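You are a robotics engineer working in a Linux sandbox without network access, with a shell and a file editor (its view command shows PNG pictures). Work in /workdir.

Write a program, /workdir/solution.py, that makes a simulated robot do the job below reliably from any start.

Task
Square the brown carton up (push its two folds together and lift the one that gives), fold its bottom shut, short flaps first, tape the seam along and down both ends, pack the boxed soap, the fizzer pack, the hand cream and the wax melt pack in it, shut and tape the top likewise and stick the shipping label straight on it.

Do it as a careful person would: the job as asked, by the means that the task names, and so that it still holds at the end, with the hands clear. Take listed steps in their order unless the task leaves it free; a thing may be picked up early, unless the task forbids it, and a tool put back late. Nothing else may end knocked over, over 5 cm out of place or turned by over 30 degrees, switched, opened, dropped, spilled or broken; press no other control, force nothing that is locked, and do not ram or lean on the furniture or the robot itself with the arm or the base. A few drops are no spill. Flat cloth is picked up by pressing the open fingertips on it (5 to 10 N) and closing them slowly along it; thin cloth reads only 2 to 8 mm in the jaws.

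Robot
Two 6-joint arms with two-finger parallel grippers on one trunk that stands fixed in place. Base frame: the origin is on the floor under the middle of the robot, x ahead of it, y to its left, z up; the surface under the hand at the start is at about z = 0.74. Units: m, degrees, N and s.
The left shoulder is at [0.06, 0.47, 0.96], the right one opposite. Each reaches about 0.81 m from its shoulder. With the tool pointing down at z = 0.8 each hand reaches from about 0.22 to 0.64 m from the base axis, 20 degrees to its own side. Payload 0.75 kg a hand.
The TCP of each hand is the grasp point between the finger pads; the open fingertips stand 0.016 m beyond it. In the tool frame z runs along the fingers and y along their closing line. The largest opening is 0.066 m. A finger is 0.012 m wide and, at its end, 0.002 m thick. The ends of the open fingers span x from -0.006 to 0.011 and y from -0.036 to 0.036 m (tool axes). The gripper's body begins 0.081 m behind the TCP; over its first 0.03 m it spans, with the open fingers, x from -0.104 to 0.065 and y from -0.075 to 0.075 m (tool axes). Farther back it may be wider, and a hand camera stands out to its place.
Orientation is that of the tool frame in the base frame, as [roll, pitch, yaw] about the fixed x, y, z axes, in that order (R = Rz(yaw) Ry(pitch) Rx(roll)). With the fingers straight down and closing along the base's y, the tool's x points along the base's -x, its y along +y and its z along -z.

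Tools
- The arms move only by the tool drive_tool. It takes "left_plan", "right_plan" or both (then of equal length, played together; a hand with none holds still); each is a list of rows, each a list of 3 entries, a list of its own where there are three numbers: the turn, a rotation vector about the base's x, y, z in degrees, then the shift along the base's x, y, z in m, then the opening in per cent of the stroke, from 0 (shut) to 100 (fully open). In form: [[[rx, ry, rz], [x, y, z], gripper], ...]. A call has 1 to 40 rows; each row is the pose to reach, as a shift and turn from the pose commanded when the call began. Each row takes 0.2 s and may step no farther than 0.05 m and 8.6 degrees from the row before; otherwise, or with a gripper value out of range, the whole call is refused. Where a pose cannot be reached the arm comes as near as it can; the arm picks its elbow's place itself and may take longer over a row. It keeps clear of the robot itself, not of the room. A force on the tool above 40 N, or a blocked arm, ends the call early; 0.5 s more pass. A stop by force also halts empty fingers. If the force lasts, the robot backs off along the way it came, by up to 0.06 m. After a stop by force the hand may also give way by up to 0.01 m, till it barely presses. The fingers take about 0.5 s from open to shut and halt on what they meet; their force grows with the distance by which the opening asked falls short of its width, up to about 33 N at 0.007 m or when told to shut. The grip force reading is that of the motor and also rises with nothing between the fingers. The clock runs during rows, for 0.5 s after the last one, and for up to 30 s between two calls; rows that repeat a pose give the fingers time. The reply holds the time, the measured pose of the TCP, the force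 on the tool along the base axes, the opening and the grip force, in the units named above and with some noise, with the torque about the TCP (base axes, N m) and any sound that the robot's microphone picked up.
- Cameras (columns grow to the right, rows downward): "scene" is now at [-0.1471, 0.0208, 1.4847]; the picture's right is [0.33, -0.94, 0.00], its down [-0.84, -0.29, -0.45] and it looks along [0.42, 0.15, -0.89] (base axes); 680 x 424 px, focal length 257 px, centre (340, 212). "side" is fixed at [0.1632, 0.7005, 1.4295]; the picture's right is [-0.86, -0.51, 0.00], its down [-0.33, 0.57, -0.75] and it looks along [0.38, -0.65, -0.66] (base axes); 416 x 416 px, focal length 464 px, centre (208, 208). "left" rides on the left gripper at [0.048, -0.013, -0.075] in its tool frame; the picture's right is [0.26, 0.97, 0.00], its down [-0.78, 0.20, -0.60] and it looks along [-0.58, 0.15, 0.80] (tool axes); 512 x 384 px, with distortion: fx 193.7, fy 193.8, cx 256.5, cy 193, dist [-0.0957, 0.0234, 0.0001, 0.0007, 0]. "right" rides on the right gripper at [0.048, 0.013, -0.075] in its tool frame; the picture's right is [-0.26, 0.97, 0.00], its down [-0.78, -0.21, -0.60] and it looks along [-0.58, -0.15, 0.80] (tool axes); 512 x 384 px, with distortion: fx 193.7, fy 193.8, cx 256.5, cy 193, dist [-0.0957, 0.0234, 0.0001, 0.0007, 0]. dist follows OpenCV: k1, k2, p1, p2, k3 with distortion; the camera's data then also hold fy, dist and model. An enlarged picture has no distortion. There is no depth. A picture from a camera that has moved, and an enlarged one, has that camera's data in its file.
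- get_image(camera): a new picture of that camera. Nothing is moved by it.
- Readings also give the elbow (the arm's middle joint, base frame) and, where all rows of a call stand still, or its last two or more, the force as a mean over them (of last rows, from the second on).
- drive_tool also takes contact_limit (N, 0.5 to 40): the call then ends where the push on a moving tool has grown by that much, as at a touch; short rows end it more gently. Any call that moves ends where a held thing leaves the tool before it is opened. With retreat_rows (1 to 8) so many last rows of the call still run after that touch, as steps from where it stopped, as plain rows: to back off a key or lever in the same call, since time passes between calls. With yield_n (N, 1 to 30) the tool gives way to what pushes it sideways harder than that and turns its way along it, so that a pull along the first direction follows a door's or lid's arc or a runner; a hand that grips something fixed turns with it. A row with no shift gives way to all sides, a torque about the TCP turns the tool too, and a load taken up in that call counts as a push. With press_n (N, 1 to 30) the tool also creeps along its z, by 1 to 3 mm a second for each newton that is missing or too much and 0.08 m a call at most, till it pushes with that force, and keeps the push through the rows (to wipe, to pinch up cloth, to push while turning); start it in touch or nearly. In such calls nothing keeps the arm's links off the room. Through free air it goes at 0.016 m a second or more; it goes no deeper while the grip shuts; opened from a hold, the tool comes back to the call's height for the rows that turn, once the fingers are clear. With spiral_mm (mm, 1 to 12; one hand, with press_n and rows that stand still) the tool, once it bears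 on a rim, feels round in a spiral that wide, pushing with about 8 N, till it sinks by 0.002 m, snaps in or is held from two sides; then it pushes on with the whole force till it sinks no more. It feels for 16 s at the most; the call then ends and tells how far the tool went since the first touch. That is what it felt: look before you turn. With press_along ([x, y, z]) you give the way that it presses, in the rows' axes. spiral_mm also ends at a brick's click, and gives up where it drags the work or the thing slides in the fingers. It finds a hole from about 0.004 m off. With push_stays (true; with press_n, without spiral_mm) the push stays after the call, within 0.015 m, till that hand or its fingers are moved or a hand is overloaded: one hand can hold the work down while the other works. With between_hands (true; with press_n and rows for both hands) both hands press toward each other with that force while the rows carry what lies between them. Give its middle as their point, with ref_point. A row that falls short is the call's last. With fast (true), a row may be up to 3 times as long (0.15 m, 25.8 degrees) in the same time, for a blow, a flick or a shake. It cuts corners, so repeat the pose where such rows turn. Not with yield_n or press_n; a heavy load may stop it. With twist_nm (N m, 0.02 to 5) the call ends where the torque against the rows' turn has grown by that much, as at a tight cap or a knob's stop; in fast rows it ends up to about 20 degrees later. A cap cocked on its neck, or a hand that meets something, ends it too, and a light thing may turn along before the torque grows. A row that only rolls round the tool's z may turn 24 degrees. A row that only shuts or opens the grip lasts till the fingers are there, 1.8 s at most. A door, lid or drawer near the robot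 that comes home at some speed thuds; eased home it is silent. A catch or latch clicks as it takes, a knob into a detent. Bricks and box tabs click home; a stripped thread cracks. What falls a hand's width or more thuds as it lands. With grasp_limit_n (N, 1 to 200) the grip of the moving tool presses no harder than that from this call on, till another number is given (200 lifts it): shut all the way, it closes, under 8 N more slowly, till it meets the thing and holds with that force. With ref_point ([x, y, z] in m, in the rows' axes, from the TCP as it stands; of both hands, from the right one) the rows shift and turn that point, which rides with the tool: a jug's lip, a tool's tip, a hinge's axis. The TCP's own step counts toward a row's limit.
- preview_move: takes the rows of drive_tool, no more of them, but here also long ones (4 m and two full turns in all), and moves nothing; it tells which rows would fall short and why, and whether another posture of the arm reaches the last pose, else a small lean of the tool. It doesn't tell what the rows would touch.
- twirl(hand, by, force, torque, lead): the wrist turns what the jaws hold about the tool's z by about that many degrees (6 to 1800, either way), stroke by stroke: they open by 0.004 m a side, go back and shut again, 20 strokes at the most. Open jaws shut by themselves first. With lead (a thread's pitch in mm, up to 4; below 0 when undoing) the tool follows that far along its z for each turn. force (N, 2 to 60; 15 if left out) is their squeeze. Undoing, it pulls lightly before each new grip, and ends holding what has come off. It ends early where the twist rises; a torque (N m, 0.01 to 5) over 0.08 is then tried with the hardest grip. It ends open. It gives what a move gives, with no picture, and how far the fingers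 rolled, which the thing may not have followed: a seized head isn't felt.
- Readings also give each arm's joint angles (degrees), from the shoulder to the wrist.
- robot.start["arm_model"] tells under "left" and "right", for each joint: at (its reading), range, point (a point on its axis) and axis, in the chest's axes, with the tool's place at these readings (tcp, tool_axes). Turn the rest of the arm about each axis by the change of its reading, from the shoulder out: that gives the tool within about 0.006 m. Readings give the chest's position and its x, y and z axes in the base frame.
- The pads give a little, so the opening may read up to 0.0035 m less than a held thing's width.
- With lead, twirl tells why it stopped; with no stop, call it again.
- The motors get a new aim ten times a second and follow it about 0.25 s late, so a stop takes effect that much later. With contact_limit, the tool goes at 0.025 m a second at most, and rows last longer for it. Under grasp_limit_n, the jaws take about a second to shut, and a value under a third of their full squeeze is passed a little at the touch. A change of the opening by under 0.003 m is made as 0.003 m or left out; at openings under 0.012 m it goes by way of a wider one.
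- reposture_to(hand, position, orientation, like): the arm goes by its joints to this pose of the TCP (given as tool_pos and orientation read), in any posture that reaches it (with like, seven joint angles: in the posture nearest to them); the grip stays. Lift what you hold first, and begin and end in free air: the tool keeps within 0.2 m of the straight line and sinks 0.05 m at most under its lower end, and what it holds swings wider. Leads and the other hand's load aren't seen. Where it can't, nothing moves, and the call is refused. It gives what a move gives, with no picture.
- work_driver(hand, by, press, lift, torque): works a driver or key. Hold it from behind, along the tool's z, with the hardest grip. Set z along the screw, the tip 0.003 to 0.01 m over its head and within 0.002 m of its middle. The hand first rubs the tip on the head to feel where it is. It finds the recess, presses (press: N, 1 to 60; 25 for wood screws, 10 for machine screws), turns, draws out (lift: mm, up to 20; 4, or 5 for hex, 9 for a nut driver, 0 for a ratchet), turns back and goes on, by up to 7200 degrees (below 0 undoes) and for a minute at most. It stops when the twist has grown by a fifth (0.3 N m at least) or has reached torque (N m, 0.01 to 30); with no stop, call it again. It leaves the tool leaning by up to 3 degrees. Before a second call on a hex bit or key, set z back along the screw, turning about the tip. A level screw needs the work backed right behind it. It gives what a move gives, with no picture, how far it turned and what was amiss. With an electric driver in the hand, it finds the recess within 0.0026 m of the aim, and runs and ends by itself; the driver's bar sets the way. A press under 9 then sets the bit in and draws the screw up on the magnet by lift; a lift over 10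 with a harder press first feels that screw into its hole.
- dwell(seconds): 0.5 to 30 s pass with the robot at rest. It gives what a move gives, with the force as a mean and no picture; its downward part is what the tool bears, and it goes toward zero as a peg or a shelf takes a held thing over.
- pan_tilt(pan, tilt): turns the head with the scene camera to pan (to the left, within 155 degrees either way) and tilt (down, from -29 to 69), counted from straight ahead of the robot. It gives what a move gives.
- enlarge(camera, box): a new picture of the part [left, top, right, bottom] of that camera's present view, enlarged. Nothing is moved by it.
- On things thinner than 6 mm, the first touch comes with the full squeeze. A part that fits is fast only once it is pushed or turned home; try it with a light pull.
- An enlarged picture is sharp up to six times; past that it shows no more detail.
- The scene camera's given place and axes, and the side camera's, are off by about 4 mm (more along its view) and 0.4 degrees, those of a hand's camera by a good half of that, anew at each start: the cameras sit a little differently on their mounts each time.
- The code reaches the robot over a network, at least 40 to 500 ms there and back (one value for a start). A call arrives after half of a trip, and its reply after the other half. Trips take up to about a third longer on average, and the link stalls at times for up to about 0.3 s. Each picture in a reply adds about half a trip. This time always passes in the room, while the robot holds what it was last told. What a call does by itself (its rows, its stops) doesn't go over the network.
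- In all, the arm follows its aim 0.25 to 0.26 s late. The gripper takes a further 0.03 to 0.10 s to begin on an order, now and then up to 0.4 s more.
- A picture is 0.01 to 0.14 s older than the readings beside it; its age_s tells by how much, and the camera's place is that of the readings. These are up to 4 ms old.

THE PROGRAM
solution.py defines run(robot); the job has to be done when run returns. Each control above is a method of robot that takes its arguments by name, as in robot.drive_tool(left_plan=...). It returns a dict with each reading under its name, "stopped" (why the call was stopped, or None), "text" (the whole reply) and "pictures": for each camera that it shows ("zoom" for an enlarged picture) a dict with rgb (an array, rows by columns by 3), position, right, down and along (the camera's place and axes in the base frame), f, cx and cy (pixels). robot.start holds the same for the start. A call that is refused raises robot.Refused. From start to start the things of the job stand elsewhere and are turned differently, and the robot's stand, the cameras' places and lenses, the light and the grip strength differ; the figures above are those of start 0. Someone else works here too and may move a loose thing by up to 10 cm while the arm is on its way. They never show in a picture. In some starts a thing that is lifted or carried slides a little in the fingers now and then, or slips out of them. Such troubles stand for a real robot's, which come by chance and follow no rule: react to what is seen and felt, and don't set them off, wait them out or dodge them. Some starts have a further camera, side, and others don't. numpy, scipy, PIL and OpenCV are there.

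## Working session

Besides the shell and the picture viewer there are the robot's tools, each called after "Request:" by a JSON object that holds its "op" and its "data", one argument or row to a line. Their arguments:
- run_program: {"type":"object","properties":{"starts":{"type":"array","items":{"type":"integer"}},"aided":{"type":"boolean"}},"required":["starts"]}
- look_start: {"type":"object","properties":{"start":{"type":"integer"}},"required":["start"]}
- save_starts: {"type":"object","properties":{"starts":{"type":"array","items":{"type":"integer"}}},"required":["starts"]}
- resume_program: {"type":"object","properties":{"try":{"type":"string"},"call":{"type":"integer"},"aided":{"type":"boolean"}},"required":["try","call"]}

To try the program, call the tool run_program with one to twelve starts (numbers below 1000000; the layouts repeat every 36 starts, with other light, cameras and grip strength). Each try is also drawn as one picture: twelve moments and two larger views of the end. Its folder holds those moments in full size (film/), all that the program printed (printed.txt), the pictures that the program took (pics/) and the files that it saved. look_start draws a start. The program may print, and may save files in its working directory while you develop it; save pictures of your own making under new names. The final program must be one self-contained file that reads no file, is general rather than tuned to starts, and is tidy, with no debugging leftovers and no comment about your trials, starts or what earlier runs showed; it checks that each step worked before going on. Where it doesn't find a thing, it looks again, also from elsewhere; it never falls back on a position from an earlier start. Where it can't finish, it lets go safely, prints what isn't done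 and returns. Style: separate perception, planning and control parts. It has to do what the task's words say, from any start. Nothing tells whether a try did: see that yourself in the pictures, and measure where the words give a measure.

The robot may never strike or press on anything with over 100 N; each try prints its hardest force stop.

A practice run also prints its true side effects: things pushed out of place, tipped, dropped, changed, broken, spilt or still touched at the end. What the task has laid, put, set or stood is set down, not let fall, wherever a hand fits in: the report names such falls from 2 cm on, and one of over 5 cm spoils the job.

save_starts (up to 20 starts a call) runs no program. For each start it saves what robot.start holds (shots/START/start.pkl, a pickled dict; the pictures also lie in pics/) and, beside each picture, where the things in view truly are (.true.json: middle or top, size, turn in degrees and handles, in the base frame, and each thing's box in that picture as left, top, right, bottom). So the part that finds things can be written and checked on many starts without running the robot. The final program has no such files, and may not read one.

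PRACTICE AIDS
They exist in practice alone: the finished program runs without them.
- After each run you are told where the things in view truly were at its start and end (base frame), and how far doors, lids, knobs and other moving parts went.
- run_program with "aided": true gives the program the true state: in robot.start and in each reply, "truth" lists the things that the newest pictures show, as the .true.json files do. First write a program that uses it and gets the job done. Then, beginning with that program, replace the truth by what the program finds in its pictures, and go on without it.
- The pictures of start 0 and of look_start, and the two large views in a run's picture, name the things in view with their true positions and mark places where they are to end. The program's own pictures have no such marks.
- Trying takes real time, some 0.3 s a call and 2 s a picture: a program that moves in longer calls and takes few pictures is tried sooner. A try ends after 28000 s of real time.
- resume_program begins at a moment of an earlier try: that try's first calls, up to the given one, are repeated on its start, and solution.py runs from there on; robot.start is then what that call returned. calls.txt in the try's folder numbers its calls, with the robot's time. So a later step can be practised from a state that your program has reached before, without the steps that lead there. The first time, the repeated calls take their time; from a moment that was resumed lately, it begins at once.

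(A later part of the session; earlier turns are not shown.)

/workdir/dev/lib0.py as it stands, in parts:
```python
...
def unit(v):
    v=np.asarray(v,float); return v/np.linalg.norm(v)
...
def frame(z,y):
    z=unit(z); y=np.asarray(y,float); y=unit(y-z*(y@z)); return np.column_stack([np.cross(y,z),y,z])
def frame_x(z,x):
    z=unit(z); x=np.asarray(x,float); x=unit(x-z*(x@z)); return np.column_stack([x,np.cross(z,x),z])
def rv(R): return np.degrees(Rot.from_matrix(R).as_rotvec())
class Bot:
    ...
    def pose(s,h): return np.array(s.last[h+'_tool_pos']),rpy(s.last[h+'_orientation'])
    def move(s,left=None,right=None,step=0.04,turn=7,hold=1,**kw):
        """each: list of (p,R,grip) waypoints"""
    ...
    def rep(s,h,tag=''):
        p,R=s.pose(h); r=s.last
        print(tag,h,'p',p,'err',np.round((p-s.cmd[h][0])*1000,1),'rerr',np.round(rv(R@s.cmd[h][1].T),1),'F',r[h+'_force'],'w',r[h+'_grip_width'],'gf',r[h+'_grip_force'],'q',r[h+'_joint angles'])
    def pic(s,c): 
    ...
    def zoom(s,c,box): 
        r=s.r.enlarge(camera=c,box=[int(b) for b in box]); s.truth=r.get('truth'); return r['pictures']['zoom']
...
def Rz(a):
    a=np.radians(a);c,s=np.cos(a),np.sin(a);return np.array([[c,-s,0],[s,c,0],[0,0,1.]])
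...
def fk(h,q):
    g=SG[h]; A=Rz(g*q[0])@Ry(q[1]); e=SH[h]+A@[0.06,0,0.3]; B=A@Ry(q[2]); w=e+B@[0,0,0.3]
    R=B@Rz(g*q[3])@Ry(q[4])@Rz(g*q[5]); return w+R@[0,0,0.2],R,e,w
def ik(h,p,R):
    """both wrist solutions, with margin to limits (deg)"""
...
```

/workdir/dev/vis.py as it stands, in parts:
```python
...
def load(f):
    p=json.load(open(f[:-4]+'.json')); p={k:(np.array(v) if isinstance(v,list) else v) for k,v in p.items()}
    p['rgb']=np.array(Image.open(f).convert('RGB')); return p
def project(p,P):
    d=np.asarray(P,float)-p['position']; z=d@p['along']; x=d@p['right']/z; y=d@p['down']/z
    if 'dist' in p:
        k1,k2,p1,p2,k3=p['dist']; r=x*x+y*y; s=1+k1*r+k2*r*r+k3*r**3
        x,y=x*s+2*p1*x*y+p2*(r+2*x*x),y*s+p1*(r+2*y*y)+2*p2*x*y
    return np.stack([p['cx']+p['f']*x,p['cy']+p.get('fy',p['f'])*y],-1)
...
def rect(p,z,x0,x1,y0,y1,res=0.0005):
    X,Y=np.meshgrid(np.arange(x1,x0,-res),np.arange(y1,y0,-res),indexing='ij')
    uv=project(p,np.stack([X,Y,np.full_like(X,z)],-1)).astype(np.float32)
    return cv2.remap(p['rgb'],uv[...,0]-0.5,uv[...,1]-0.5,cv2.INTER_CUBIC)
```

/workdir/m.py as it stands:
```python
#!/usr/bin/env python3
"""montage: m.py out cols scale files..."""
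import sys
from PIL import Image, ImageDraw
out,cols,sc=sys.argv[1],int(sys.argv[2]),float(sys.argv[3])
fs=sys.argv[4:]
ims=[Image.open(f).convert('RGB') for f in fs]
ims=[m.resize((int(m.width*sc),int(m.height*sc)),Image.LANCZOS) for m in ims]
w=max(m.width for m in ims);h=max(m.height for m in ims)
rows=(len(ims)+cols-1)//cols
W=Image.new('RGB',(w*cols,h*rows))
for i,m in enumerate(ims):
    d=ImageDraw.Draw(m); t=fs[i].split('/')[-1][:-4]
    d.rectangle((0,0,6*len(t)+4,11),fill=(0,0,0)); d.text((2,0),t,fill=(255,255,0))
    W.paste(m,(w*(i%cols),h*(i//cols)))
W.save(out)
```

View /tmp/a.png

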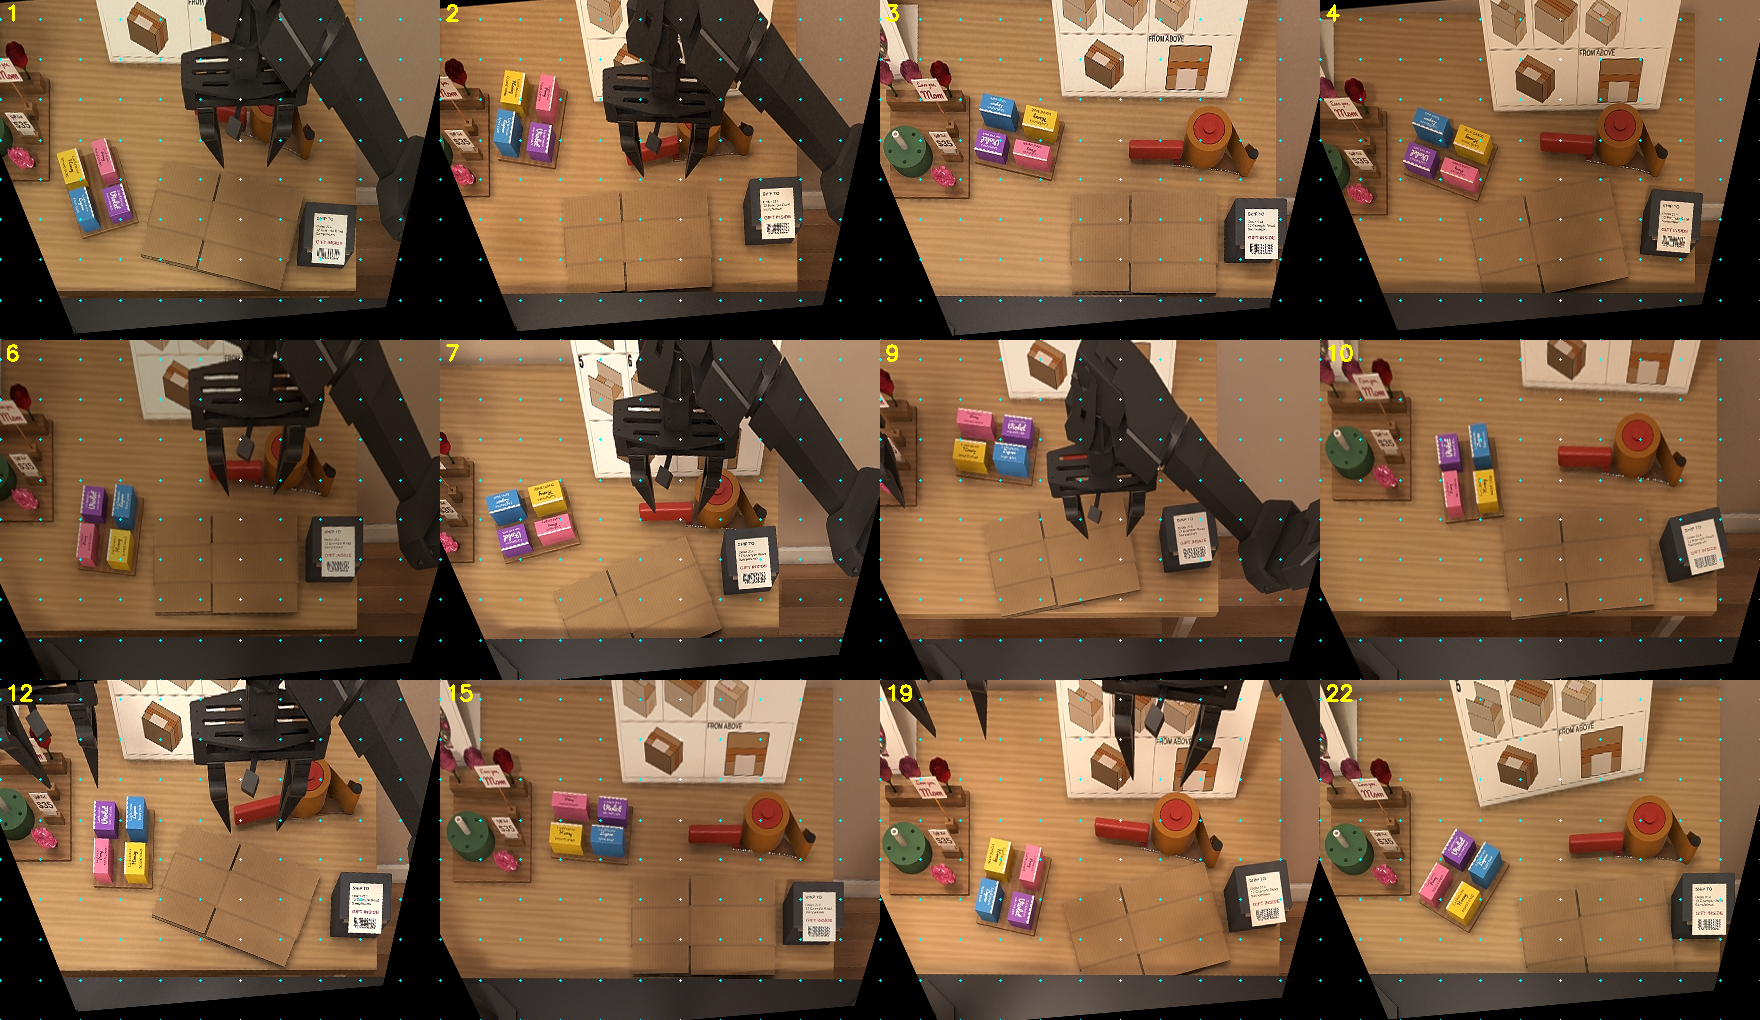

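```bash
cd /workdir; for s in 1 2 6 7 9 12 19; do head -2 runs/006_start$s/printed.txt | cut -c1-400; done; python3 m.py /tmp/a.png 2 1 runs/006_start1/film/0[13]*; ls runs/006_start1/film
```

```text
Traceback (most recent call last):
Traceback (most recent call last):
Traceback (most recent call last):
Traceback (most recent call last):
00_0s.png
01_0s.png
02_0s.png
03_3s.png
04_3s.png
05_3s.png
06_3s.png
07_3s.png
08_3s.png
09_3s.png
10_3s.png
11_3s.png
```

View /workdir/runs/006_start3/film.png

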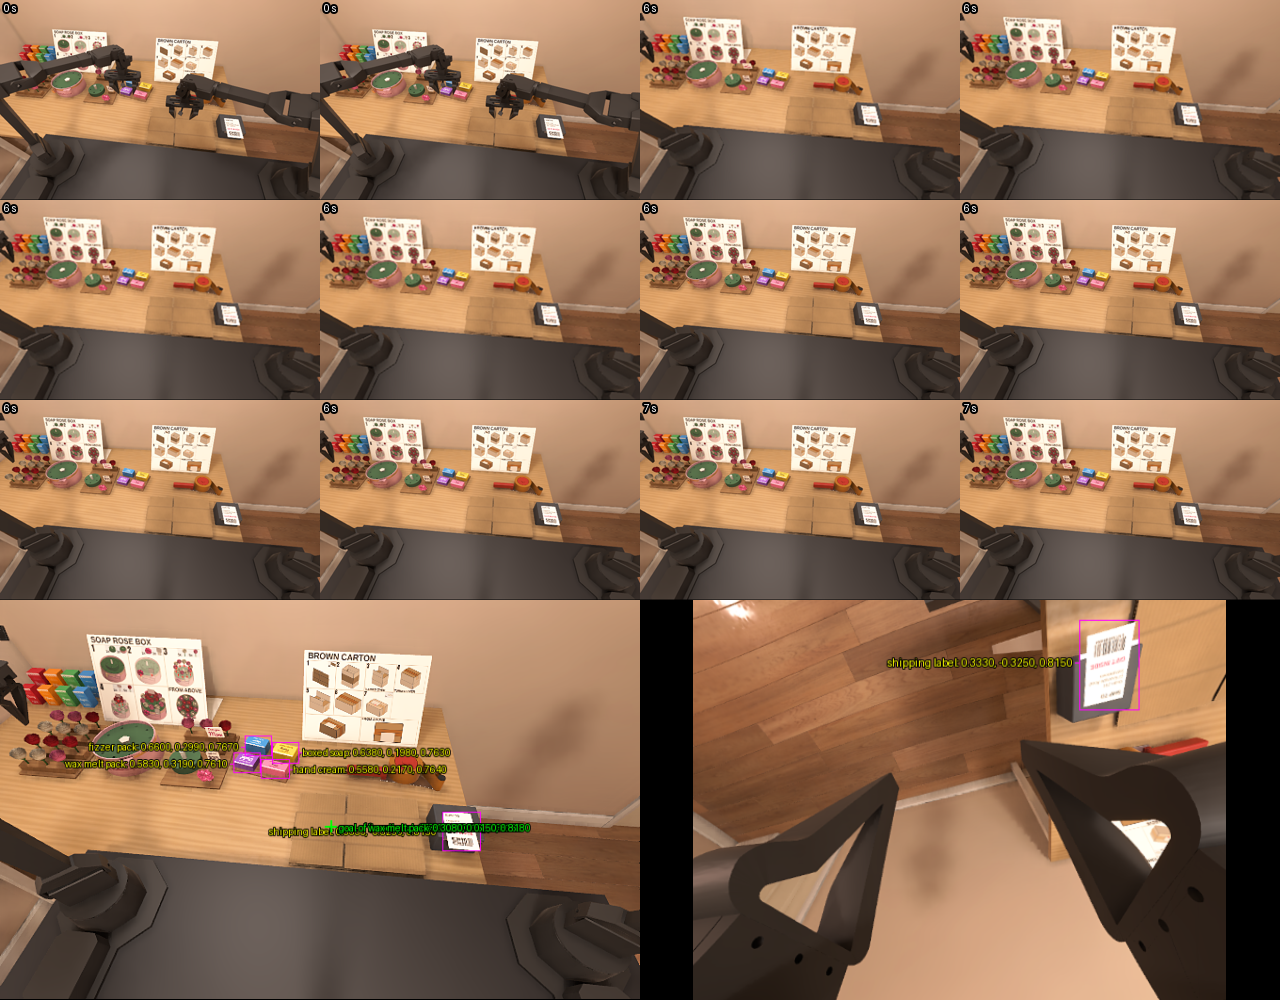

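```bash
cd /workdir
cat > solution.py <<'EOF'
import sys,os,pickle
sys.path.insert(0,'/workdir/dev')
from lib0 import *
def run(robot):
    b=Bot(robot)
    D=frame([0,0,-1],[0,1,0])
    p=b.pose('right')[0]
    for dp in ([0,0,0.13],[0.1,0.05,0.1],[0.2,0.1,-0.15],[-0.2,0.0,-0.15],[-0.15,0.2,-0.17]):
        r=robot.preview_move(right_plan=[[[0,0,0],dp,100]]); print(dp,r['text'],ik('right',p+dp,D)[:1])
    out=[]
    b.move(right=[([0.3,-0.45,1.0],D)])
    for h,poses in (('left',[((0.40,0.30,0.90),(0,0,-1),(0,1,0)),((0.50,0.30,0.85),(0,0,-1),(0,1,0)),((0.46,0.2,0.85),(0,0,-1),(1,1,0)),((0.5,0.25,0.85),(0,0,-1),(1,0,0)),((0.5,0.25,0.85),(0.6,-0.3,-1),(0.5,1,0)),((0.5,0.2,0.87),(0.3,-1,-1),(1,0.3,0)),((0.48,0.28,0.87),(1,0,-1),(0,1,0)),((0.48,0.28,0.87),(1,0,-1),(1,1,1)),((0.40,0.30,0.90),(0,0,-1),(0,1,0))]),):
        for p,z,y in poses:
            R=frame(z,y); r=b.move(**{h:[(p,R)]},hold=2); b.rep(h)
            pic=b.pic(h); out.append((h,dict(r),pic,b.truth))
    pickle.dump(out,open('out.pkl','wb'))
EOF
```

```text
(no output)
```

Request:
{"op": "run_program", "data": {
  "starts": [0],
  "aided": true
}}

```text
start 0: the program ran to its end; ended at 23 s after 24 calls; force stops 0; side effects: none; picture: runs/007_start0/film.png
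truly, at the start (base frame, m): brown carton middle [0.364, 0.083, 0.742], turned -95.0 degrees; boxed soap middle [0.486, 0.356, 0.763], turned -94.0 degrees; brown carton inside top [0.319, 0.087, 0.818], turned -95.0 degrees; fizzer pack middle [0.479, 0.253, 0.767], turned -94.0 degrees; hand cream middle [0.568, 0.349, 0.764], turned -94.0 degrees; wax melt pack middle [0.559, 0.244, 0.761], turned -94.0 degrees; shipping label middle [0.32, -0.256, 0.815], turned -100.0 degrees; brown carton back wall middle [0.352, -0.066, 0.751], turned to 178.0 degrees (shut 90.0, open 0.0); brown carton back bottom flap middle [0.263, -0.059, 0.751], turned to 0.0 degrees (shut 90.0, open 0.0); brown carton back top flap middle [0.44, -0.073, 0.751], turned to 0.0 degrees (shut 90.0, open 0.0); label feeder middle [0.345, -0.26, 0.777], turned -100.0 degrees; brown carton front bottom flap middle [0.275, 0.09, 0.742], turned to 0.0 degrees (shut 90.0, open 0.0); brown carton left wall middle [0.366, 0.118, 0.748], turned to 2.0 degrees (shut 90.0, open 0.0); brown carton front top flap middle [0.452, 0.076, 0.742], turned to 0.0 degrees (shut 90.0, open 0.0); brown carton left bottom flap middle [0.282, 0.125, 0.748], turned to 0.0 degrees (shut 90.0, open 0.0); brown carton left top flap middle [0.451, 0.112, 0.748], turned to 0.0 degrees (shut 90.0, open 0.0)
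truly, at the end (base frame, m): brown carton middle [0.364, 0.083, 0.742], turned -95.0 degrees; boxed soap middle [0.486, 0.356, 0.763], turned -94.0 degrees; brown carton inside top [0.319, 0.087, 0.818], turned -95.0 degrees; fizzer pack middle [0.479, 0.253, 0.767], turned -94.0 degrees; hand cream middle [0.568, 0.349, 0.764], turned -94.0 degrees; wax melt pack middle [0.559, 0.244, 0.761], turned -94.0 degrees; shipping label middle [0.32, -0.256, 0.815], turned -100.0 degrees; order board middle [0.523, 0.302, 0.744], turned -94.0 degrees; brown carton left top flap middle [0.451, 0.112, 0.748], turned to 0.0 degrees (shut 90.0, open 0.0); brown carton left wall middle [0.366, 0.118, 0.748], turned to 2.0 degrees (shut 90.0, open 0.0); brown carton front top flap middle [0.452, 0.076, 0.742], turned to 0.0 degrees (shut 90.0, open 0.0); pink rosette middle [0.538, 0.474, 0.786], turned -90.0 degrees; hat box price card middle [0.612, 0.47, 0.783], turned -90.0 degrees; brown carton left bottom flap middle [0.282, 0.125, 0.748], turned to 0.0 degrees (shut 90.0, open 0.0); greeting card pick middle [0.678, 0.472, 0.805], turned -90.0 degrees; brown carton front bottom flap middle [0.275, 0.09, 0.742], turned to 0.0 degrees (shut 90.0, open 0.0)
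truly, parts that move: brown carton back wall turns from 90 (shut) to 0 (open) degrees: 178 at the start, 178 to 178 on the way, 178 at the end; brown carton back bottom flap turns from 90 (shut) to 0 (open) degrees: 0 at the start, 0 to 0 on the way, 0 at the end; brown carton back top flap turns from 90 (shut) to 0 (open) degrees: 0 at the start, 0 to 0 on the way, 0 at the end; brown carton front bottom flap turns from 90 (shut) to 0 (open) degrees: 0 at the start, 0 to 0 on the way, 0 at the end; brown carton left wall turns from 90 (shut) to 0 (open) degrees: 2 at the start, 2 to 2 on the way, 2 at the end; brown carton front top flap turns from 90 (shut) to 0 (open) degrees: 0 at the start, 0 to 0 on the way, 0 at the end; brown carton left bottom flap turns from 90 (shut) to 0 (open) degrees: 0 at the start, 0 to 0 on the way, 0 at the end; brown carton left top flap turns from 90 (shut) to 0 (open) degrees: 0 at the start, 0 to 0 on the way, 0 at the end
[0, 0, 0.13] right hand would fall short: row 1 (row 1: the arm is stretched; short by 0.02 m and 0.0 degrees; no clear posture reaches the last pose from here; it does with the tool turned by [30.0, 0.0, 0.0] degrees about the base axes) []
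[0.1, 0.05, 0.1] right hand would fall short: row 1 (row 1: the arm is stretched; short by 0.091 m and 0.0 degrees; no clear posture reaches the last pose from here) []
[0.2, 0.1, -0.15] right hand would fall short: row 1 (row 1: the arm is stretched; short by 0.166 m and 0.0 degrees; no clear posture reaches the last pose from here) []
[-0.2, 0.0, -0.15] right hand would fall short: row 1 (row 1: the arm would meet the robot's body; short by 0.033 m and 0.0 degrees; no clear posture reaches the last pose from here) [(array([ 78.1302,  25.741 , 101.409 ,   0.    ,  52.8499,  78.1302]), np.float64(44.2589602002227))]
[-0.15, 0.2, -0.17] right hand would fall short: row 1 (row 1: joint 2 at its end (1 is at the shoulder); short by 0.049 m and 0.0 degrees; no clear posture reaches the last pose from here) []
 left p [0.4009 0.298  0.9036] err [ 0.9 -2.   3.6] rerr [-0.4 -0.5 -0.3] F [1.1, -0.1, 1.6] w 0.0661 gf 0.1 q [26.7, 10.8, 0.0, 107.1, 0.1, 61.5, 26.3]
 left p [0.4948 0.3013 0.8499] err [-5.2  1.3 -0.1] rerr [-0.   0.3  0.1] F [-6.0, 2.3, 0.1] w 0.0661 gf 0.1 q [21.2, 30.2, 0.0, 87.6, 0.1, 62.5, 21.2]
 left p [0.4566 0.2031 0.8489] err [-3.4  3.1 -1.1] rerr [-0.2  0.6  0.4] F [-4.2, 3.8, 0.6] w 0.0661 gf 0.0 q [33.7, 32.3, 0.0, 84.0, 0.6, 64.1, -11.2]
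 left p [0.4948 0.2497 0.8491] err [-5.2 -0.3 -0.9] rerr [-0.2  1.7  0.3] F [-5.3, 2.6, -1.2] w 0.0661 gf 0.0 q [26.5, 34.6, 0.0, 79.9, 1.0, 66.9, -63.6]
 left p [0.4984 0.2519 0.8412] err [-1.6  1.9 -8.8] rerr [-0.1  1.  -0.1] F [5.0, -1.4, -1.2] w 0.0661 gf 0.0 q [26.2, 21.5, 0.0, 112.6, 3.1, 13.0, -3.2]
 left p [0.4953 0.1997 0.8675] err [-4.7 -0.3 -2.5] rerr [-0.5  1.2 -0.3] F [-4.6, 0.7, 0.9] w 0.0661 gf 0.1 q [18.2, 27.2, 0.0, 103.2, 66.0, 41.4, -103.9]
 left p [0.4882 0.2542 0.8632] err [  8.2 -25.8  -6.8] rerr [ -0.4   0.6 -27.8] F [4.4, -1.1, -3.0] w 0.0661 gf 0.0 q [26.1, 16.3, 0.0, 122.4, 152.7, 3.5, -153.6]
 left p [0.4832 0.2542 0.8598] err [  3.2 -25.8 -10.2] rerr [-32.7  10.3   9.1] F [1.7, -0.4, -0.7] w 0.0661 gf 0.0 q [26.7, 16.2, 0.0, 122.3, 144.8, 1.4, -150.3]
 left p [0.4828 0.2558 0.8606] err [ 82.8 -44.2 -39.4] rerr [ -8.8 -41.8 -29. ] F [2.3, -0.7, -2.2] w 0.0661 gf 0.1 q [26.7, 16.0, 0.0, 122.2, 144.0, 0.6, -147.6]
```

```bash
cd /workdir; d=$(ls -d runs/* | tail -1); head -c 2600 $d/printed.txt; cat > dev/ov.py <<'EOF'
import sys; sys.path.insert(0,'/workdir/dev')
from vis import *
from lib0 import *
def corners(t):
    s=np.array(t['size'])/2; return np.array([np.array(t['centre'])+Rz(t['yaw'])@(s*[a,b,c]) for c in(1,-1) for a,b in((1,1),(1,-1),(-1,-1),(-1,1))])
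EOF
python3 - $d <<'EOF'
import sys,pickle; sys.path.insert(0,'/workdir/dev')
from ov import *
from scipy.optimize import least_squares
out=pickle.load(open(sys.argv[1]+'/out.pkl','rb')); ims=[]
for h,r,p,T in out:
    m=p['rgb'].copy()
    for t in T:
        if t['name'] in('boxed soap','fizzer pack','hand cream','wax melt pack'):
            cv2.polylines(m,[project(p,corners(t)[:4]).round().astype(np.int32)],True,(0,255,0),1)
            if 'box' in t: cv2.rectangle(m,t['box'][:2],t['box'][2:],(255,255,255),1)
    ims.append(m[:300])
Image.fromarray(np.vstack([np.hstack(ims[i:i+3]) for i in(0,3,6)])).save('/tmp/a.png')
EOF
```

```text
[0, 0, 0.13] right hand would fall short: row 1 (row 1: the arm is stretched; short by 0.02 m and 0.0 degrees; no clear posture reaches the last pose from here; it does with the tool turned by [30.0, 0.0, 0.0] degrees about the base axes) []
[0.1, 0.05, 0.1] right hand would fall short: row 1 (row 1: the arm is stretched; short by 0.091 m and 0.0 degrees; no clear posture reaches the last pose from here) []
[0.2, 0.1, -0.15] right hand would fall short: row 1 (row 1: the arm is stretched; short by 0.166 m and 0.0 degrees; no clear posture reaches the last pose from here) []
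[-0.2, 0.0, -0.15] right hand would fall short: row 1 (row 1: the arm would meet the robot's body; short by 0.033 m and 0.0 degrees; no clear posture reaches the last pose from here) [(array([ 78.1302,  25.741 , 101.409 ,   0.    ,  52.8499,  78.1302]), np.float64(44.2589602002227))]
[-0.15, 0.2, -0.17] right hand would fall short: row 1 (row 1: joint 2 at its end (1 is at the shoulder); short by 0.049 m and 0.0 degrees; no clear posture reaches the last pose from here) []
 left p [0.4009 0.298  0.9036] err [ 0.9 -2.   3.6] rerr [-0.4 -0.5 -0.3] F [1.1, -0.1, 1.6] w 0.0661 gf 0.1 q [26.7, 10.8, 0.0, 107.1, 0.1, 61.5, 26.3]
 left p [0.4948 0.3013 0.8499] err [-5.2  1.3 -0.1] rerr [-0.   0.3  0.1] F [-6.0, 2.3, 0.1] w 0.0661 gf 0.1 q [21.2, 30.2, 0.0, 87.6, 0.1, 62.5, 21.2]
 left p [0.4566 0.2031 0.8489] err [-3.4  3.1 -1.1] rerr [-0.2  0.6  0.4] F [-4.2, 3.8, 0.6] w 0.0661 gf 0.0 q [33.7, 32.3, 0.0, 84.0, 0.6, 64.1, -11.2]
 left p [0.4948 0.2497 0.8491] err [-5.2 -0.3 -0.9] rerr [-0.2  1.7  0.3] F [-5.3, 2.6, -1.2] w 0.0661 gf 0.0 q [26.5, 34.6, 0.0, 79.9, 1.0, 66.9, -63.6]
 left p [0.4984 0.2519 0.8412] err [-1.6  1.9 -8.8] rerr [-0.1  1.  -0.1] F [5.0, -1.4, -1.2] w 0.0661 gf 0.0 q [26.2, 21.5, 0.0, 112.6, 3.1, 13.0, -3.2]
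 left p [0.4953 0.1997 0.8675] err [-4.7 -0.3 -2.5] rerr [-0.5  1.2 -0.3] F [-4.6, 0.7, 0.9] w 0.0661 gf 0.1 q [18.2, 27.2, 0.0, 103.2, 66.0, 41.4, -103.9]
 left p [0.4882 0.2542 0.8632] err [  8.2 -25.8  -6.8] rerr [ -0.4   0.6 -27.8] F [4.4, -1.1, -3.0] w 0.0661 gf 0.0 q [26.1, 16.3, 0.0, 122.4, 152.7, 3.5, -153.6]
 left p [0.4832 0.2542 0.8598] err [  3.2 -25.8 -10.2] rerr [-32.7  10.3   9.1] F [1.7, -0.4, -0.7] w 0.0661 gf 0.0 q [26.7, 16.2, 0.0, 122.3, 144.8, 1.4, -150.3]
 left p [0.4828 0.2558 0.8606] err [ 82.8 -44.2 -39.4] rerr [ -8.8 -41.8 -29. ] F [2.3, -0.7, -2.2] w 0.0661 gf 0.1 q [26.7, 16.0, 0.0, 122.2, 144.0, 0.6, -147.6]
```

View /tmp/a.png

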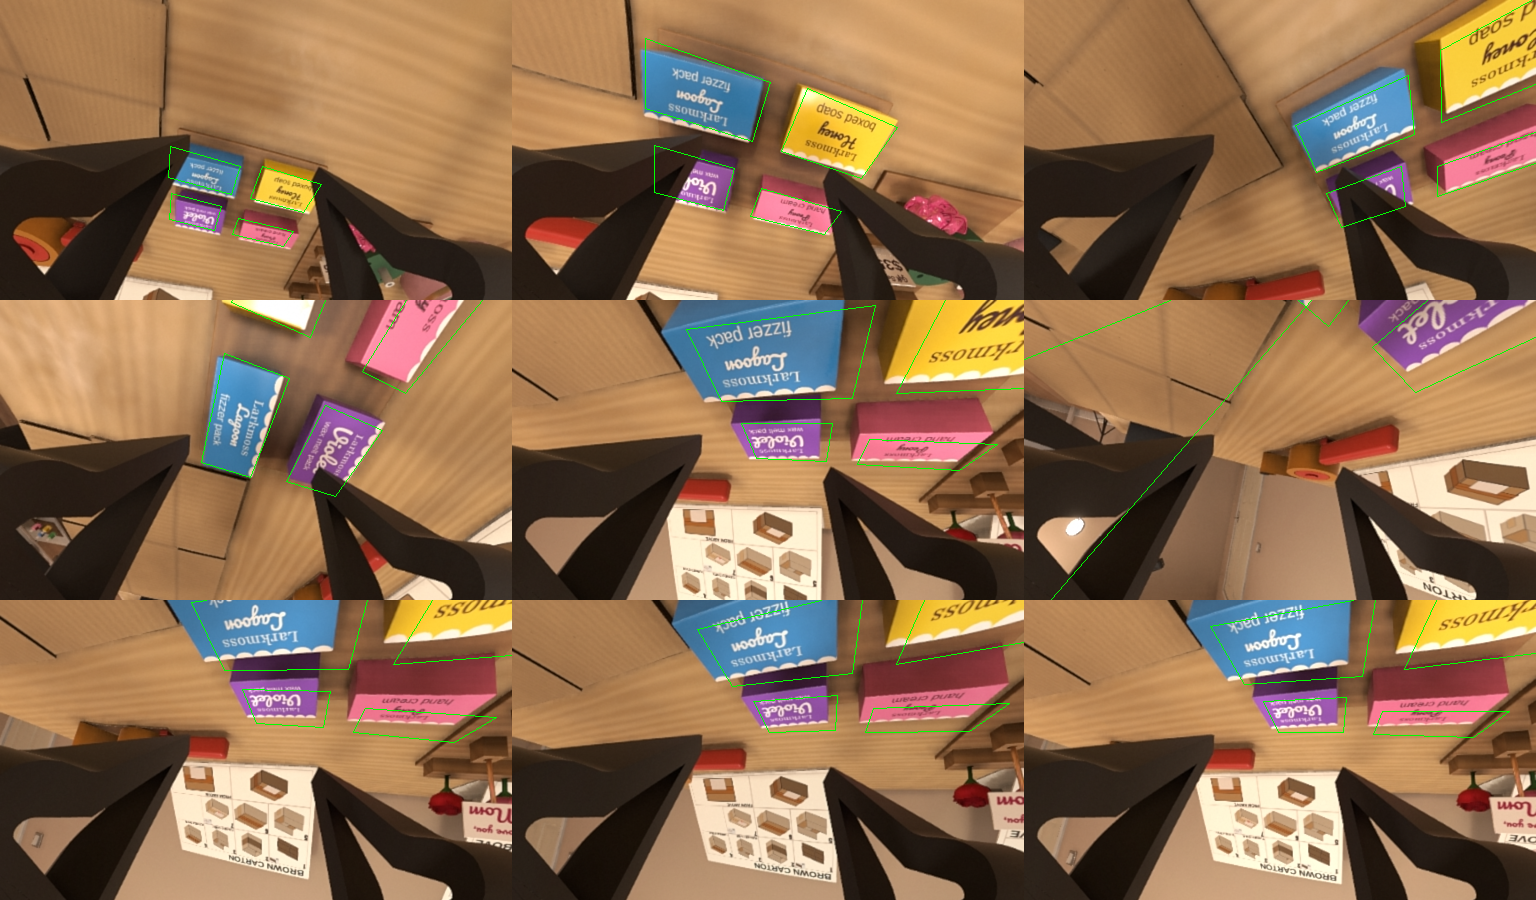

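```bash
cd /workdir; python3 - <<'EOF'
import sys,glob; sys.path.insert(0,'/workdir/dev')
from vis import *
ims=[]
for s in range(23):
    p=load(f'shots/{s}/pics/000_side.png'); 
    if s<6: print(s,p['position'],p['f'])
p=load('shots/0/pics/000_scene.png')
ims=[rect(p,z,-0.2,0.3,0.1,0.7,0.002) for z in(0.76,0.80,0.84)]
for m in ims:
    cv2.circle(m,(int((0.7-0.47)/0.002),int((0.3-0.06)/0.002)),3,(0,255,0),-1)
    for x in (0.1,0.15,0.2): cv2.line(m,(200,int((0.3-x)/0.002)),(300,int((0.3-x)/0.002)),(0,255,255),1)
a=np.hstack([np.clip(m*1.6,0,255).astype(np.uint8) for m in ims])
b=np.hstack([cv2.resize(load(f'shots/{s}/pics/000_side.png')['rgb'],(300,300)) for s in (3,4,7)])
Image.fromarray(np.vstack([a[:,:900],b])).save('/tmp/a.png')
EOF
```

```text
0 [0.1632 0.7005 1.4295] 464.2
1 [0.0551 1.084  1.5188] 570.6
2 [0.0836 1.0953 1.6279] 563.6
3 [ 0.2432 -0.6523  1.5015] 361.9
4 [ 0.2979 -0.6118  1.4908] 364.6
5 [0.1113 0.9982 1.5041] 554.4
```

View /tmp/a.png

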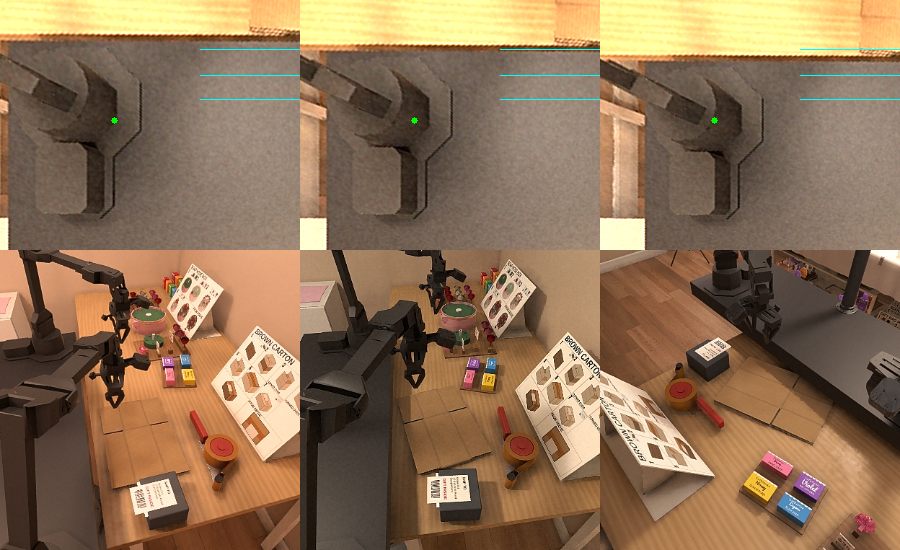

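```bash
cd /workdir
cat > dev/lib.py <<'EOF'
from lib0 import *
from vis import project, ray, onplane
import pickle
Z=np.array([0,0,1.]); X=np.array([1.,0,0]); Y=np.array([0,1.,0]); TABLE=0.74
HANDS=('left','right')
def ang(A,B): return np.linalg.norm(rv(A@B.T))
class Arm(Bot):
    def q(s,h): return np.delete(s.last[h+'_joint angles'],2)
    def near(s,h,p,R,q0):
        c=ik(h,p,R)
        if not c: raise RuntimeError(f'{h} out of reach {p} z={R[:,2]}')
        return min(c,key=lambda t:np.abs(t[0]-q0).sum()+(1000 if t[1]<0 else 0))
    def play(s,rows,**kw):
        """rows: {hand:[(p,R,g)]} absolute commanded poses"""
        N=max(len(v) for v in rows.values())
        rows={h:list(v)+[v[-1]]*(N-len(v)) for h,v in rows.items()}
        for a in range(0,N,40):
            args={h+'_plan':[[rv(R@s.cmd[h][1].T).tolist(),(p-s.cmd[h][0]).tolist(),float(g)] for p,R,g in rows[h][a:a+40]] for h in rows}
            s.last=r=s.r.drive_tool(**args,**kw)
            for h in rows:
                p,R,g=rows[h][min(a+39,N-1)]; s.cmd[h]=(p,R); s.grip[h]=g
            odd=[l for l in r['text'].split('\n') if not l.startswith(('clock','left_','right_','chest','head','left joints','right joints'))]
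            if odd: print('  TEXT',odd)
            s.truth=r.get('truth')
            if r['stopped'] or any('short' in l for l in odd):
                for h in rows: s.cmd[h]=s.pose(h)
                break
        return r
    def line_rows(s,W,step=0.04,turn=7):
        n=max(len(w) for w in W.values()); cur={h:(*s.cmd[h],s.grip[h]) for h in W}; rows={h:[] for h in W}
        for i in range(n):
            nx={}
            for h,w in W.items():
                t=w[min(i,len(w)-1)]
                nx[h]=tuple(cur[h][j] if (j>=len(t) or t[j] is None) else (np.array(t[j],float) if j<2 else t[j]) for j in range(3))
            k=max([1]+[int(np.ceil(max(np.linalg.norm(nx[h][0]-cur[h][0])/step,ang(nx[h][1],cur[h][1])/turn)-1e-6)) for h in W])
            for h in W:
                d=np.radians(rv(nx[h][1]@cur[h][1].T))
                for j in range(1,k+1):
                    rows[h].append((cur[h][0]+j/k*(nx[h][0]-cur[h][0]),Rot.from_rotvec(j/k*d).as_matrix()@cur[h][1],nx[h][2]))
            cur=nx
        return rows
    def move(s,left=None,right=None,step=0.04,turn=7,hold=1,**kw):
        rows=s.line_rows({h:w for h,w in(('left',left),('right',right)) if w is not None},step,turn)
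        for h in rows:
            q=s.q(h); worst=99; jump=0; sing=99
            for p,R,g in rows[h]:
                q2,m=s.near(h,p,R,q); worst=min(worst,m); jump=max(jump,np.abs(q2-q).max()); sing=min(sing,abs(q2[4])); q=q2
            if worst<1 or jump>35 or sing<8: print(f'  WARN {h} margin {worst:.0f} jump {jump:.0f} sing {sing:.0f} q {q.round()}')
            rows[h]+=[rows[h][-1]]*hold
        return s.play(rows,**kw)
    def joint_rows(s,h,q0,q1,g):
        ts=np.linspace(0,1,200); P=[fk(h,q0+t*(q1-q0))[:2] for t in ts]; out=[]; last=0
        for i in range(1,200):
            if i==199 or np.linalg.norm(P[i+1][0]-P[last][0])>0.044 or ang(P[i+1][1],P[last][1])>7.5 or np.abs(q1-q0).max()*(ts[i+1]-ts[last])>12:
                out.append((*P[i],g)); last=i
        return out
    def go(s,left=None,right=None,hold=1,branch=1,**kw):
        """joint-space move; each hand: list of (p,R[,g]) or of joint vectors"""
        rows={}
        for h,w in(('left',left),('right',right)):
            if w is None: continue
            q=s.near(h,*s.cmd[h],s.q(h))[0] if ik(h,*s.cmd[h]) else s.q(h); rows[h]=[]; g=s.grip[h]
            for t in w:
                if len(t)==6: q2=np.array(t,float)
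                else:
                    c=ik(h,np.array(t[0],float),t[1])
                    if not c: raise RuntimeError(f'{h} out of reach {t[0]}')
                    q2,m=c[0 if branch>0 else 1]
                    if m<1 or abs(q2[4])<8: print('  WARN go',h,q2.round())
                    if len(t)>2: g=t[2]
                rows[h]+=s.joint_rows(h,q,q2,g); q=q2
            rows[h]+=[rows[h][-1]]*hold
        return s.play(rows,**kw)
    def settle(s,h,p,R=None,n=2,tol=0.0015,**kw):
        for _ in range(n):
            e=np.array(p)-s.pose(h)[0]
            if np.linalg.norm(e)<tol: break
            s.move(**{h:[(s.cmd[h][0]+e,None if R is None else R@s.pose(h)[1].T@s.cmd[h][1])]},**kw)
    def T(s,name): return next((t for t in s.truth or [] if t['name']==name),None)
    def state(s,tag=''):
        o=[]
        for t in s.truth or []:
            n=t['name']
            if n=='brown carton' or 'gun' in n: o.append(f"{n.split()[-1]} {t['centre']} y{t['yaw']} t{t['tilt']}")
            elif 'now' in t: o.append(''.join(w[:1] if i else w[:2] for i,w in enumerate(n.split()[2:]))+f"={t['now']:.0f}")
        print(tag,' '.join(sorted(o)))
    def shot(s,P,w=110,cam='scene'):
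        if not hasattr(s,'cam'): s.cam={}
        if cam not in s.cam or cam in HANDS: s.cam[cam]=s.pic(cam)
        p=s.cam[cam]; u,v=project(p,P); H,W=p['rgb'].shape[:2]; hh=w*H/W
        u=np.clip(u,w,W-w); v=np.clip(v,hh,H-hh)
        return s.zoom(cam,[u-w,v-hh,u+w,v+hh])
    def rep(s,h,tag=''):
        p,R=s.pose(h); r=s.last
        print(tag,h[0],p.round(3),'e',np.round((p-s.cmd[h][0])*1000).astype(int),np.round(rv(R@s.cmd[h][1].T)).astype(int),'F',np.round(r[h+'_force']).astype(int),'w',r[h+'_grip_width'])
    def save(s,name='cmd.pkl'): pickle.dump((s.cmd,s.grip),open(name,'wb'))
    def restore(s,path): s.cmd,s.grip=pickle.load(open(path,'rb'))
PARK={'left':[-25,-15,100,0,85,-25],'right':[-25,-15,100,0,85,-25]}
def tilt_frame(d,tilt):
    """tool leaning so that it points along horizontal d by tilt degrees from straight down; camera on the far side from d"""
    d=unit(d); t=np.radians(tilt); z=d*np.sin(t)-Z*np.cos(t); return frame_x(z,-d*np.cos(t)-Z*np.sin(t))
EOF
cat > solution.py <<'EOF'
import sys,os
sys.path.insert(0,'/workdir/dev')
from lib import *
def run(robot):
    b=Arm(robot)
    robot.pan_tilt(pan=0,tilt=50)
    cam=np.array([-0.128,0,1.5])
    P=np.array([0.33,-0.02,1.08]); v=unit(P-cam)
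    z=unit(np.cross(v,[0.3,0,-1])); z=z*np.sign(z[1])
    R=frame(z,v)
    if R[2,0]>0: R=frame(z,-v)
    b.go(left=[PARK['left']],right=[(P,R)])
    b.rep('right'); p=b.shot(P-0.07*z,85); pickle.dump((p,b.pose('right')),open('g0.pkl','wb'))
    R=frame_x(z,v)
    b.go(right=[(P,R)]); b.rep('right'); p=b.shot(P-0.07*z,85); pickle.dump((p,b.pose('right')),open('g1.pkl','wb'))
    b.move(right=[(P,R,0)],hold=4); b.rep('right'); p=b.shot(P-0.07*z,85); pickle.dump((p,b.pose('right')),open('g2.pkl','wb'))
    b.pic('right')
EOF
```

```text
(no output)
```

Request:
{"op": "run_program", "data": {
  "starts": [4]
}}

```text
start 4: the program ran to its end; ended at 18 s after 9 calls; force stops 0; side effects: none; picture: runs/008_start4/film.png
truly, at the start (base frame, m): brown carton middle [0.329, 0.101, 0.742], turned -79.0 degrees; boxed soap middle [0.576, 0.211, 0.763], turned 70.0 degrees; brown carton inside top [0.286, 0.092, 0.818], turned -79.0 degrees; fizzer pack middle [0.612, 0.308, 0.767], turned 70.0 degrees; hand cream middle [0.5, 0.241, 0.764], turned 70.0 degrees; wax melt pack middle [0.538, 0.339, 0.761], turned 70.0 degrees; shipping label middle [0.338, -0.268, 0.815], turned -95.0 degrees; pink rosette middle [0.438, 0.474, 0.786], turned -90.0 degrees; brown carton back bottom flap middle [0.272, -0.063, 0.751], turned to 0.0 degrees (shut 90.0, open 0.0); brown carton back wall middle [0.359, -0.046, 0.751], turned to 178.0 degrees (shut 90.0, open 0.0); brown carton right bottom flap middle [0.283, -0.097, 0.744], turned to -0.0 degrees (shut 90.0, open 0.0); brown carton right wall middle [0.366, -0.08, 0.744], turned to 2.0 degrees (shut 90.0, open 0.0); hat box price card middle [0.512, 0.47, 0.783], turned -90.0 degrees;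 brown carton front bottom flap middle [0.242, 0.084, 0.742], turned to 0.0 degrees (shut 90.0, open 0.0); greeting card pick middle [0.578, 0.472, 0.805], turned -90.0 degrees; brown carton left bottom flap middle [0.239, 0.119, 0.748], turned to 0.0 degrees (shut 90.0, open 0.0)
truly, at the end (base frame, m): brown carton middle [0.329, 0.101, 0.742], turned -79.0 degrees; boxed soap middle [0.576, 0.211, 0.763], turned 70.0 degrees; brown carton inside top [0.286, 0.092, 0.818], turned -79.0 degrees; fizzer pack middle [0.612, 0.308, 0.767], turned 70.0 degrees; hand cream middle [0.5, 0.241, 0.764], turned 70.0 degrees; wax melt pack middle [0.538, 0.339, 0.761], turned 70.0 degrees; shipping label middle [0.338, -0.268, 0.815], turned -95.0 degrees; brown carton back wall middle [0.359, -0.046, 0.751], turned to 178.0 degrees (shut 90.0, open 0.0); brown carton back bottom flap middle [0.272, -0.063, 0.751], turned to 0.0 degrees (shut 90.0, open 0.0); brown carton right wall middle [0.366, -0.08, 0.744], turned to 2.0 degrees (shut 90.0, open 0.0); pink rosette middle [0.438, 0.474, 0.786], turned -90.0 degrees; brown carton right bottom flap middle [0.283, -0.097, 0.744], turned to -0.0 degrees (shut 90.0, open 0.0); brown carton back top flap middle [0.446, -0.028, 0.751], turned to 0.0 degrees (shut 90.0, open 0.0); brown carton front bottom flap middle [0.242, 0.084, 0.742], turned to 0.0 degrees (shut 90.0, open 0.0); brown carton left wall middle [0.323, 0.136, 0.748], turned to 2.0 degrees (shut 90.0, open 0.0); greeting card pick middle [0.578, 0.472, 0.805], turned -90.0 degrees
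truly, parts that move: brown carton back bottom flap turns from 90 (shut) to 0 (open) degrees: 0 at the start, 0 to 0 on the way, 0 at the end; brown carton back wall turns from 90 (shut) to 0 (open) degrees: 178 at the start, 178 to 178 on the way, 178 at the end; brown carton right bottom flap turns from 90 (shut) to 0 (open) degrees: -0 at the start, -0 to -0 on the way, -0 at the end; brown carton right wall turns from 90 (shut) to 0 (open) degrees: 2 at the start, 2 to 2 on the way, 2 at the end; brown carton front bottom flap turns from 90 (shut) to 0 (open) degrees: 0 at the start, 0 to 0 on the way, 0 at the end; brown carton left bottom flap turns from 90 (shut) to 0 (open) degrees: 0 at the start, 0 to 0 on the way, 0 at the end; brown carton back top flap turns from 90 (shut) to 0 (open) degrees: 0 at the start, 0 to 0 on the way, 0 at the end; brown carton left wall turns from 90 (shut) to 0 (open) degrees: 2 at the start, 2 to 2 on the way, 2 at the end
 r [ 0.33  -0.016  1.077] e [ 0  4 -3] [0 1 1] F [ 2  4 -1] w 0.066
  WARN go right [ 44.  10. 114. 123.  53. 177.]
  TEXT ['right hand out of reach, approached as far as the arm can: row 40 (row 40: joint 6 at its end (1 is at the shoulder); short by 0.001 m and 5.0 degrees)']
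 r [ 0.329 -0.02   1.081] e [0 0 0] [0 0 0] F [0 0 1] w 0.066
  WARN right margin 52 jump 178 sing 53 q [ 44.  10. 114. -57. -53.  -3.]
 r [ 0.332 -0.021  1.081] e [ 2 -1  1] [ 1  0 -1] F [1 1 2] w 0.0
```

```bash
cd /workdir; d=$(ls -d runs/* | tail -1); python3 - $d <<'EOF'
import sys,pickle; sys.path.insert(0,'/workdir/dev')
from lib import *
import cv2
from PIL import Image
ims=[]
for i,ax in((0,0),(1,1),(2,1)):
    p,(P,R)=pickle.load(open(f'{sys.argv[1]}/g{i}.pkl','rb'))
    A,B=np.meshgrid(np.arange(-0.12,0.12,0.0005),np.arange(-0.24,0.04,0.0005))
    uv=project(p,P+A[...,None]*R[:,ax]+B[...,None]*R[:,2]).astype(np.float32)
    m=cv2.remap(p['rgb'],uv[...,0],uv[...,1],cv2.INTER_CUBIC); m=(255*(m/255.)**0.6).astype(np.uint8)
    for a in np.arange(-0.12,0.12,0.02):
        for c in np.arange(-0.24,0.04,0.02): cv2.circle(m,(int(round((a+0.12)/0.0005)),int(round((c+0.24)/0.0005))),2 if abs(a)<1e-6 or abs(c)<1e-6 else 1,(0,255,0),-1)
    ims.append(m)
Image.fromarray(np.hstack(ims)).save('/tmp/a.png')
EOF
```

```text
(no output)
```

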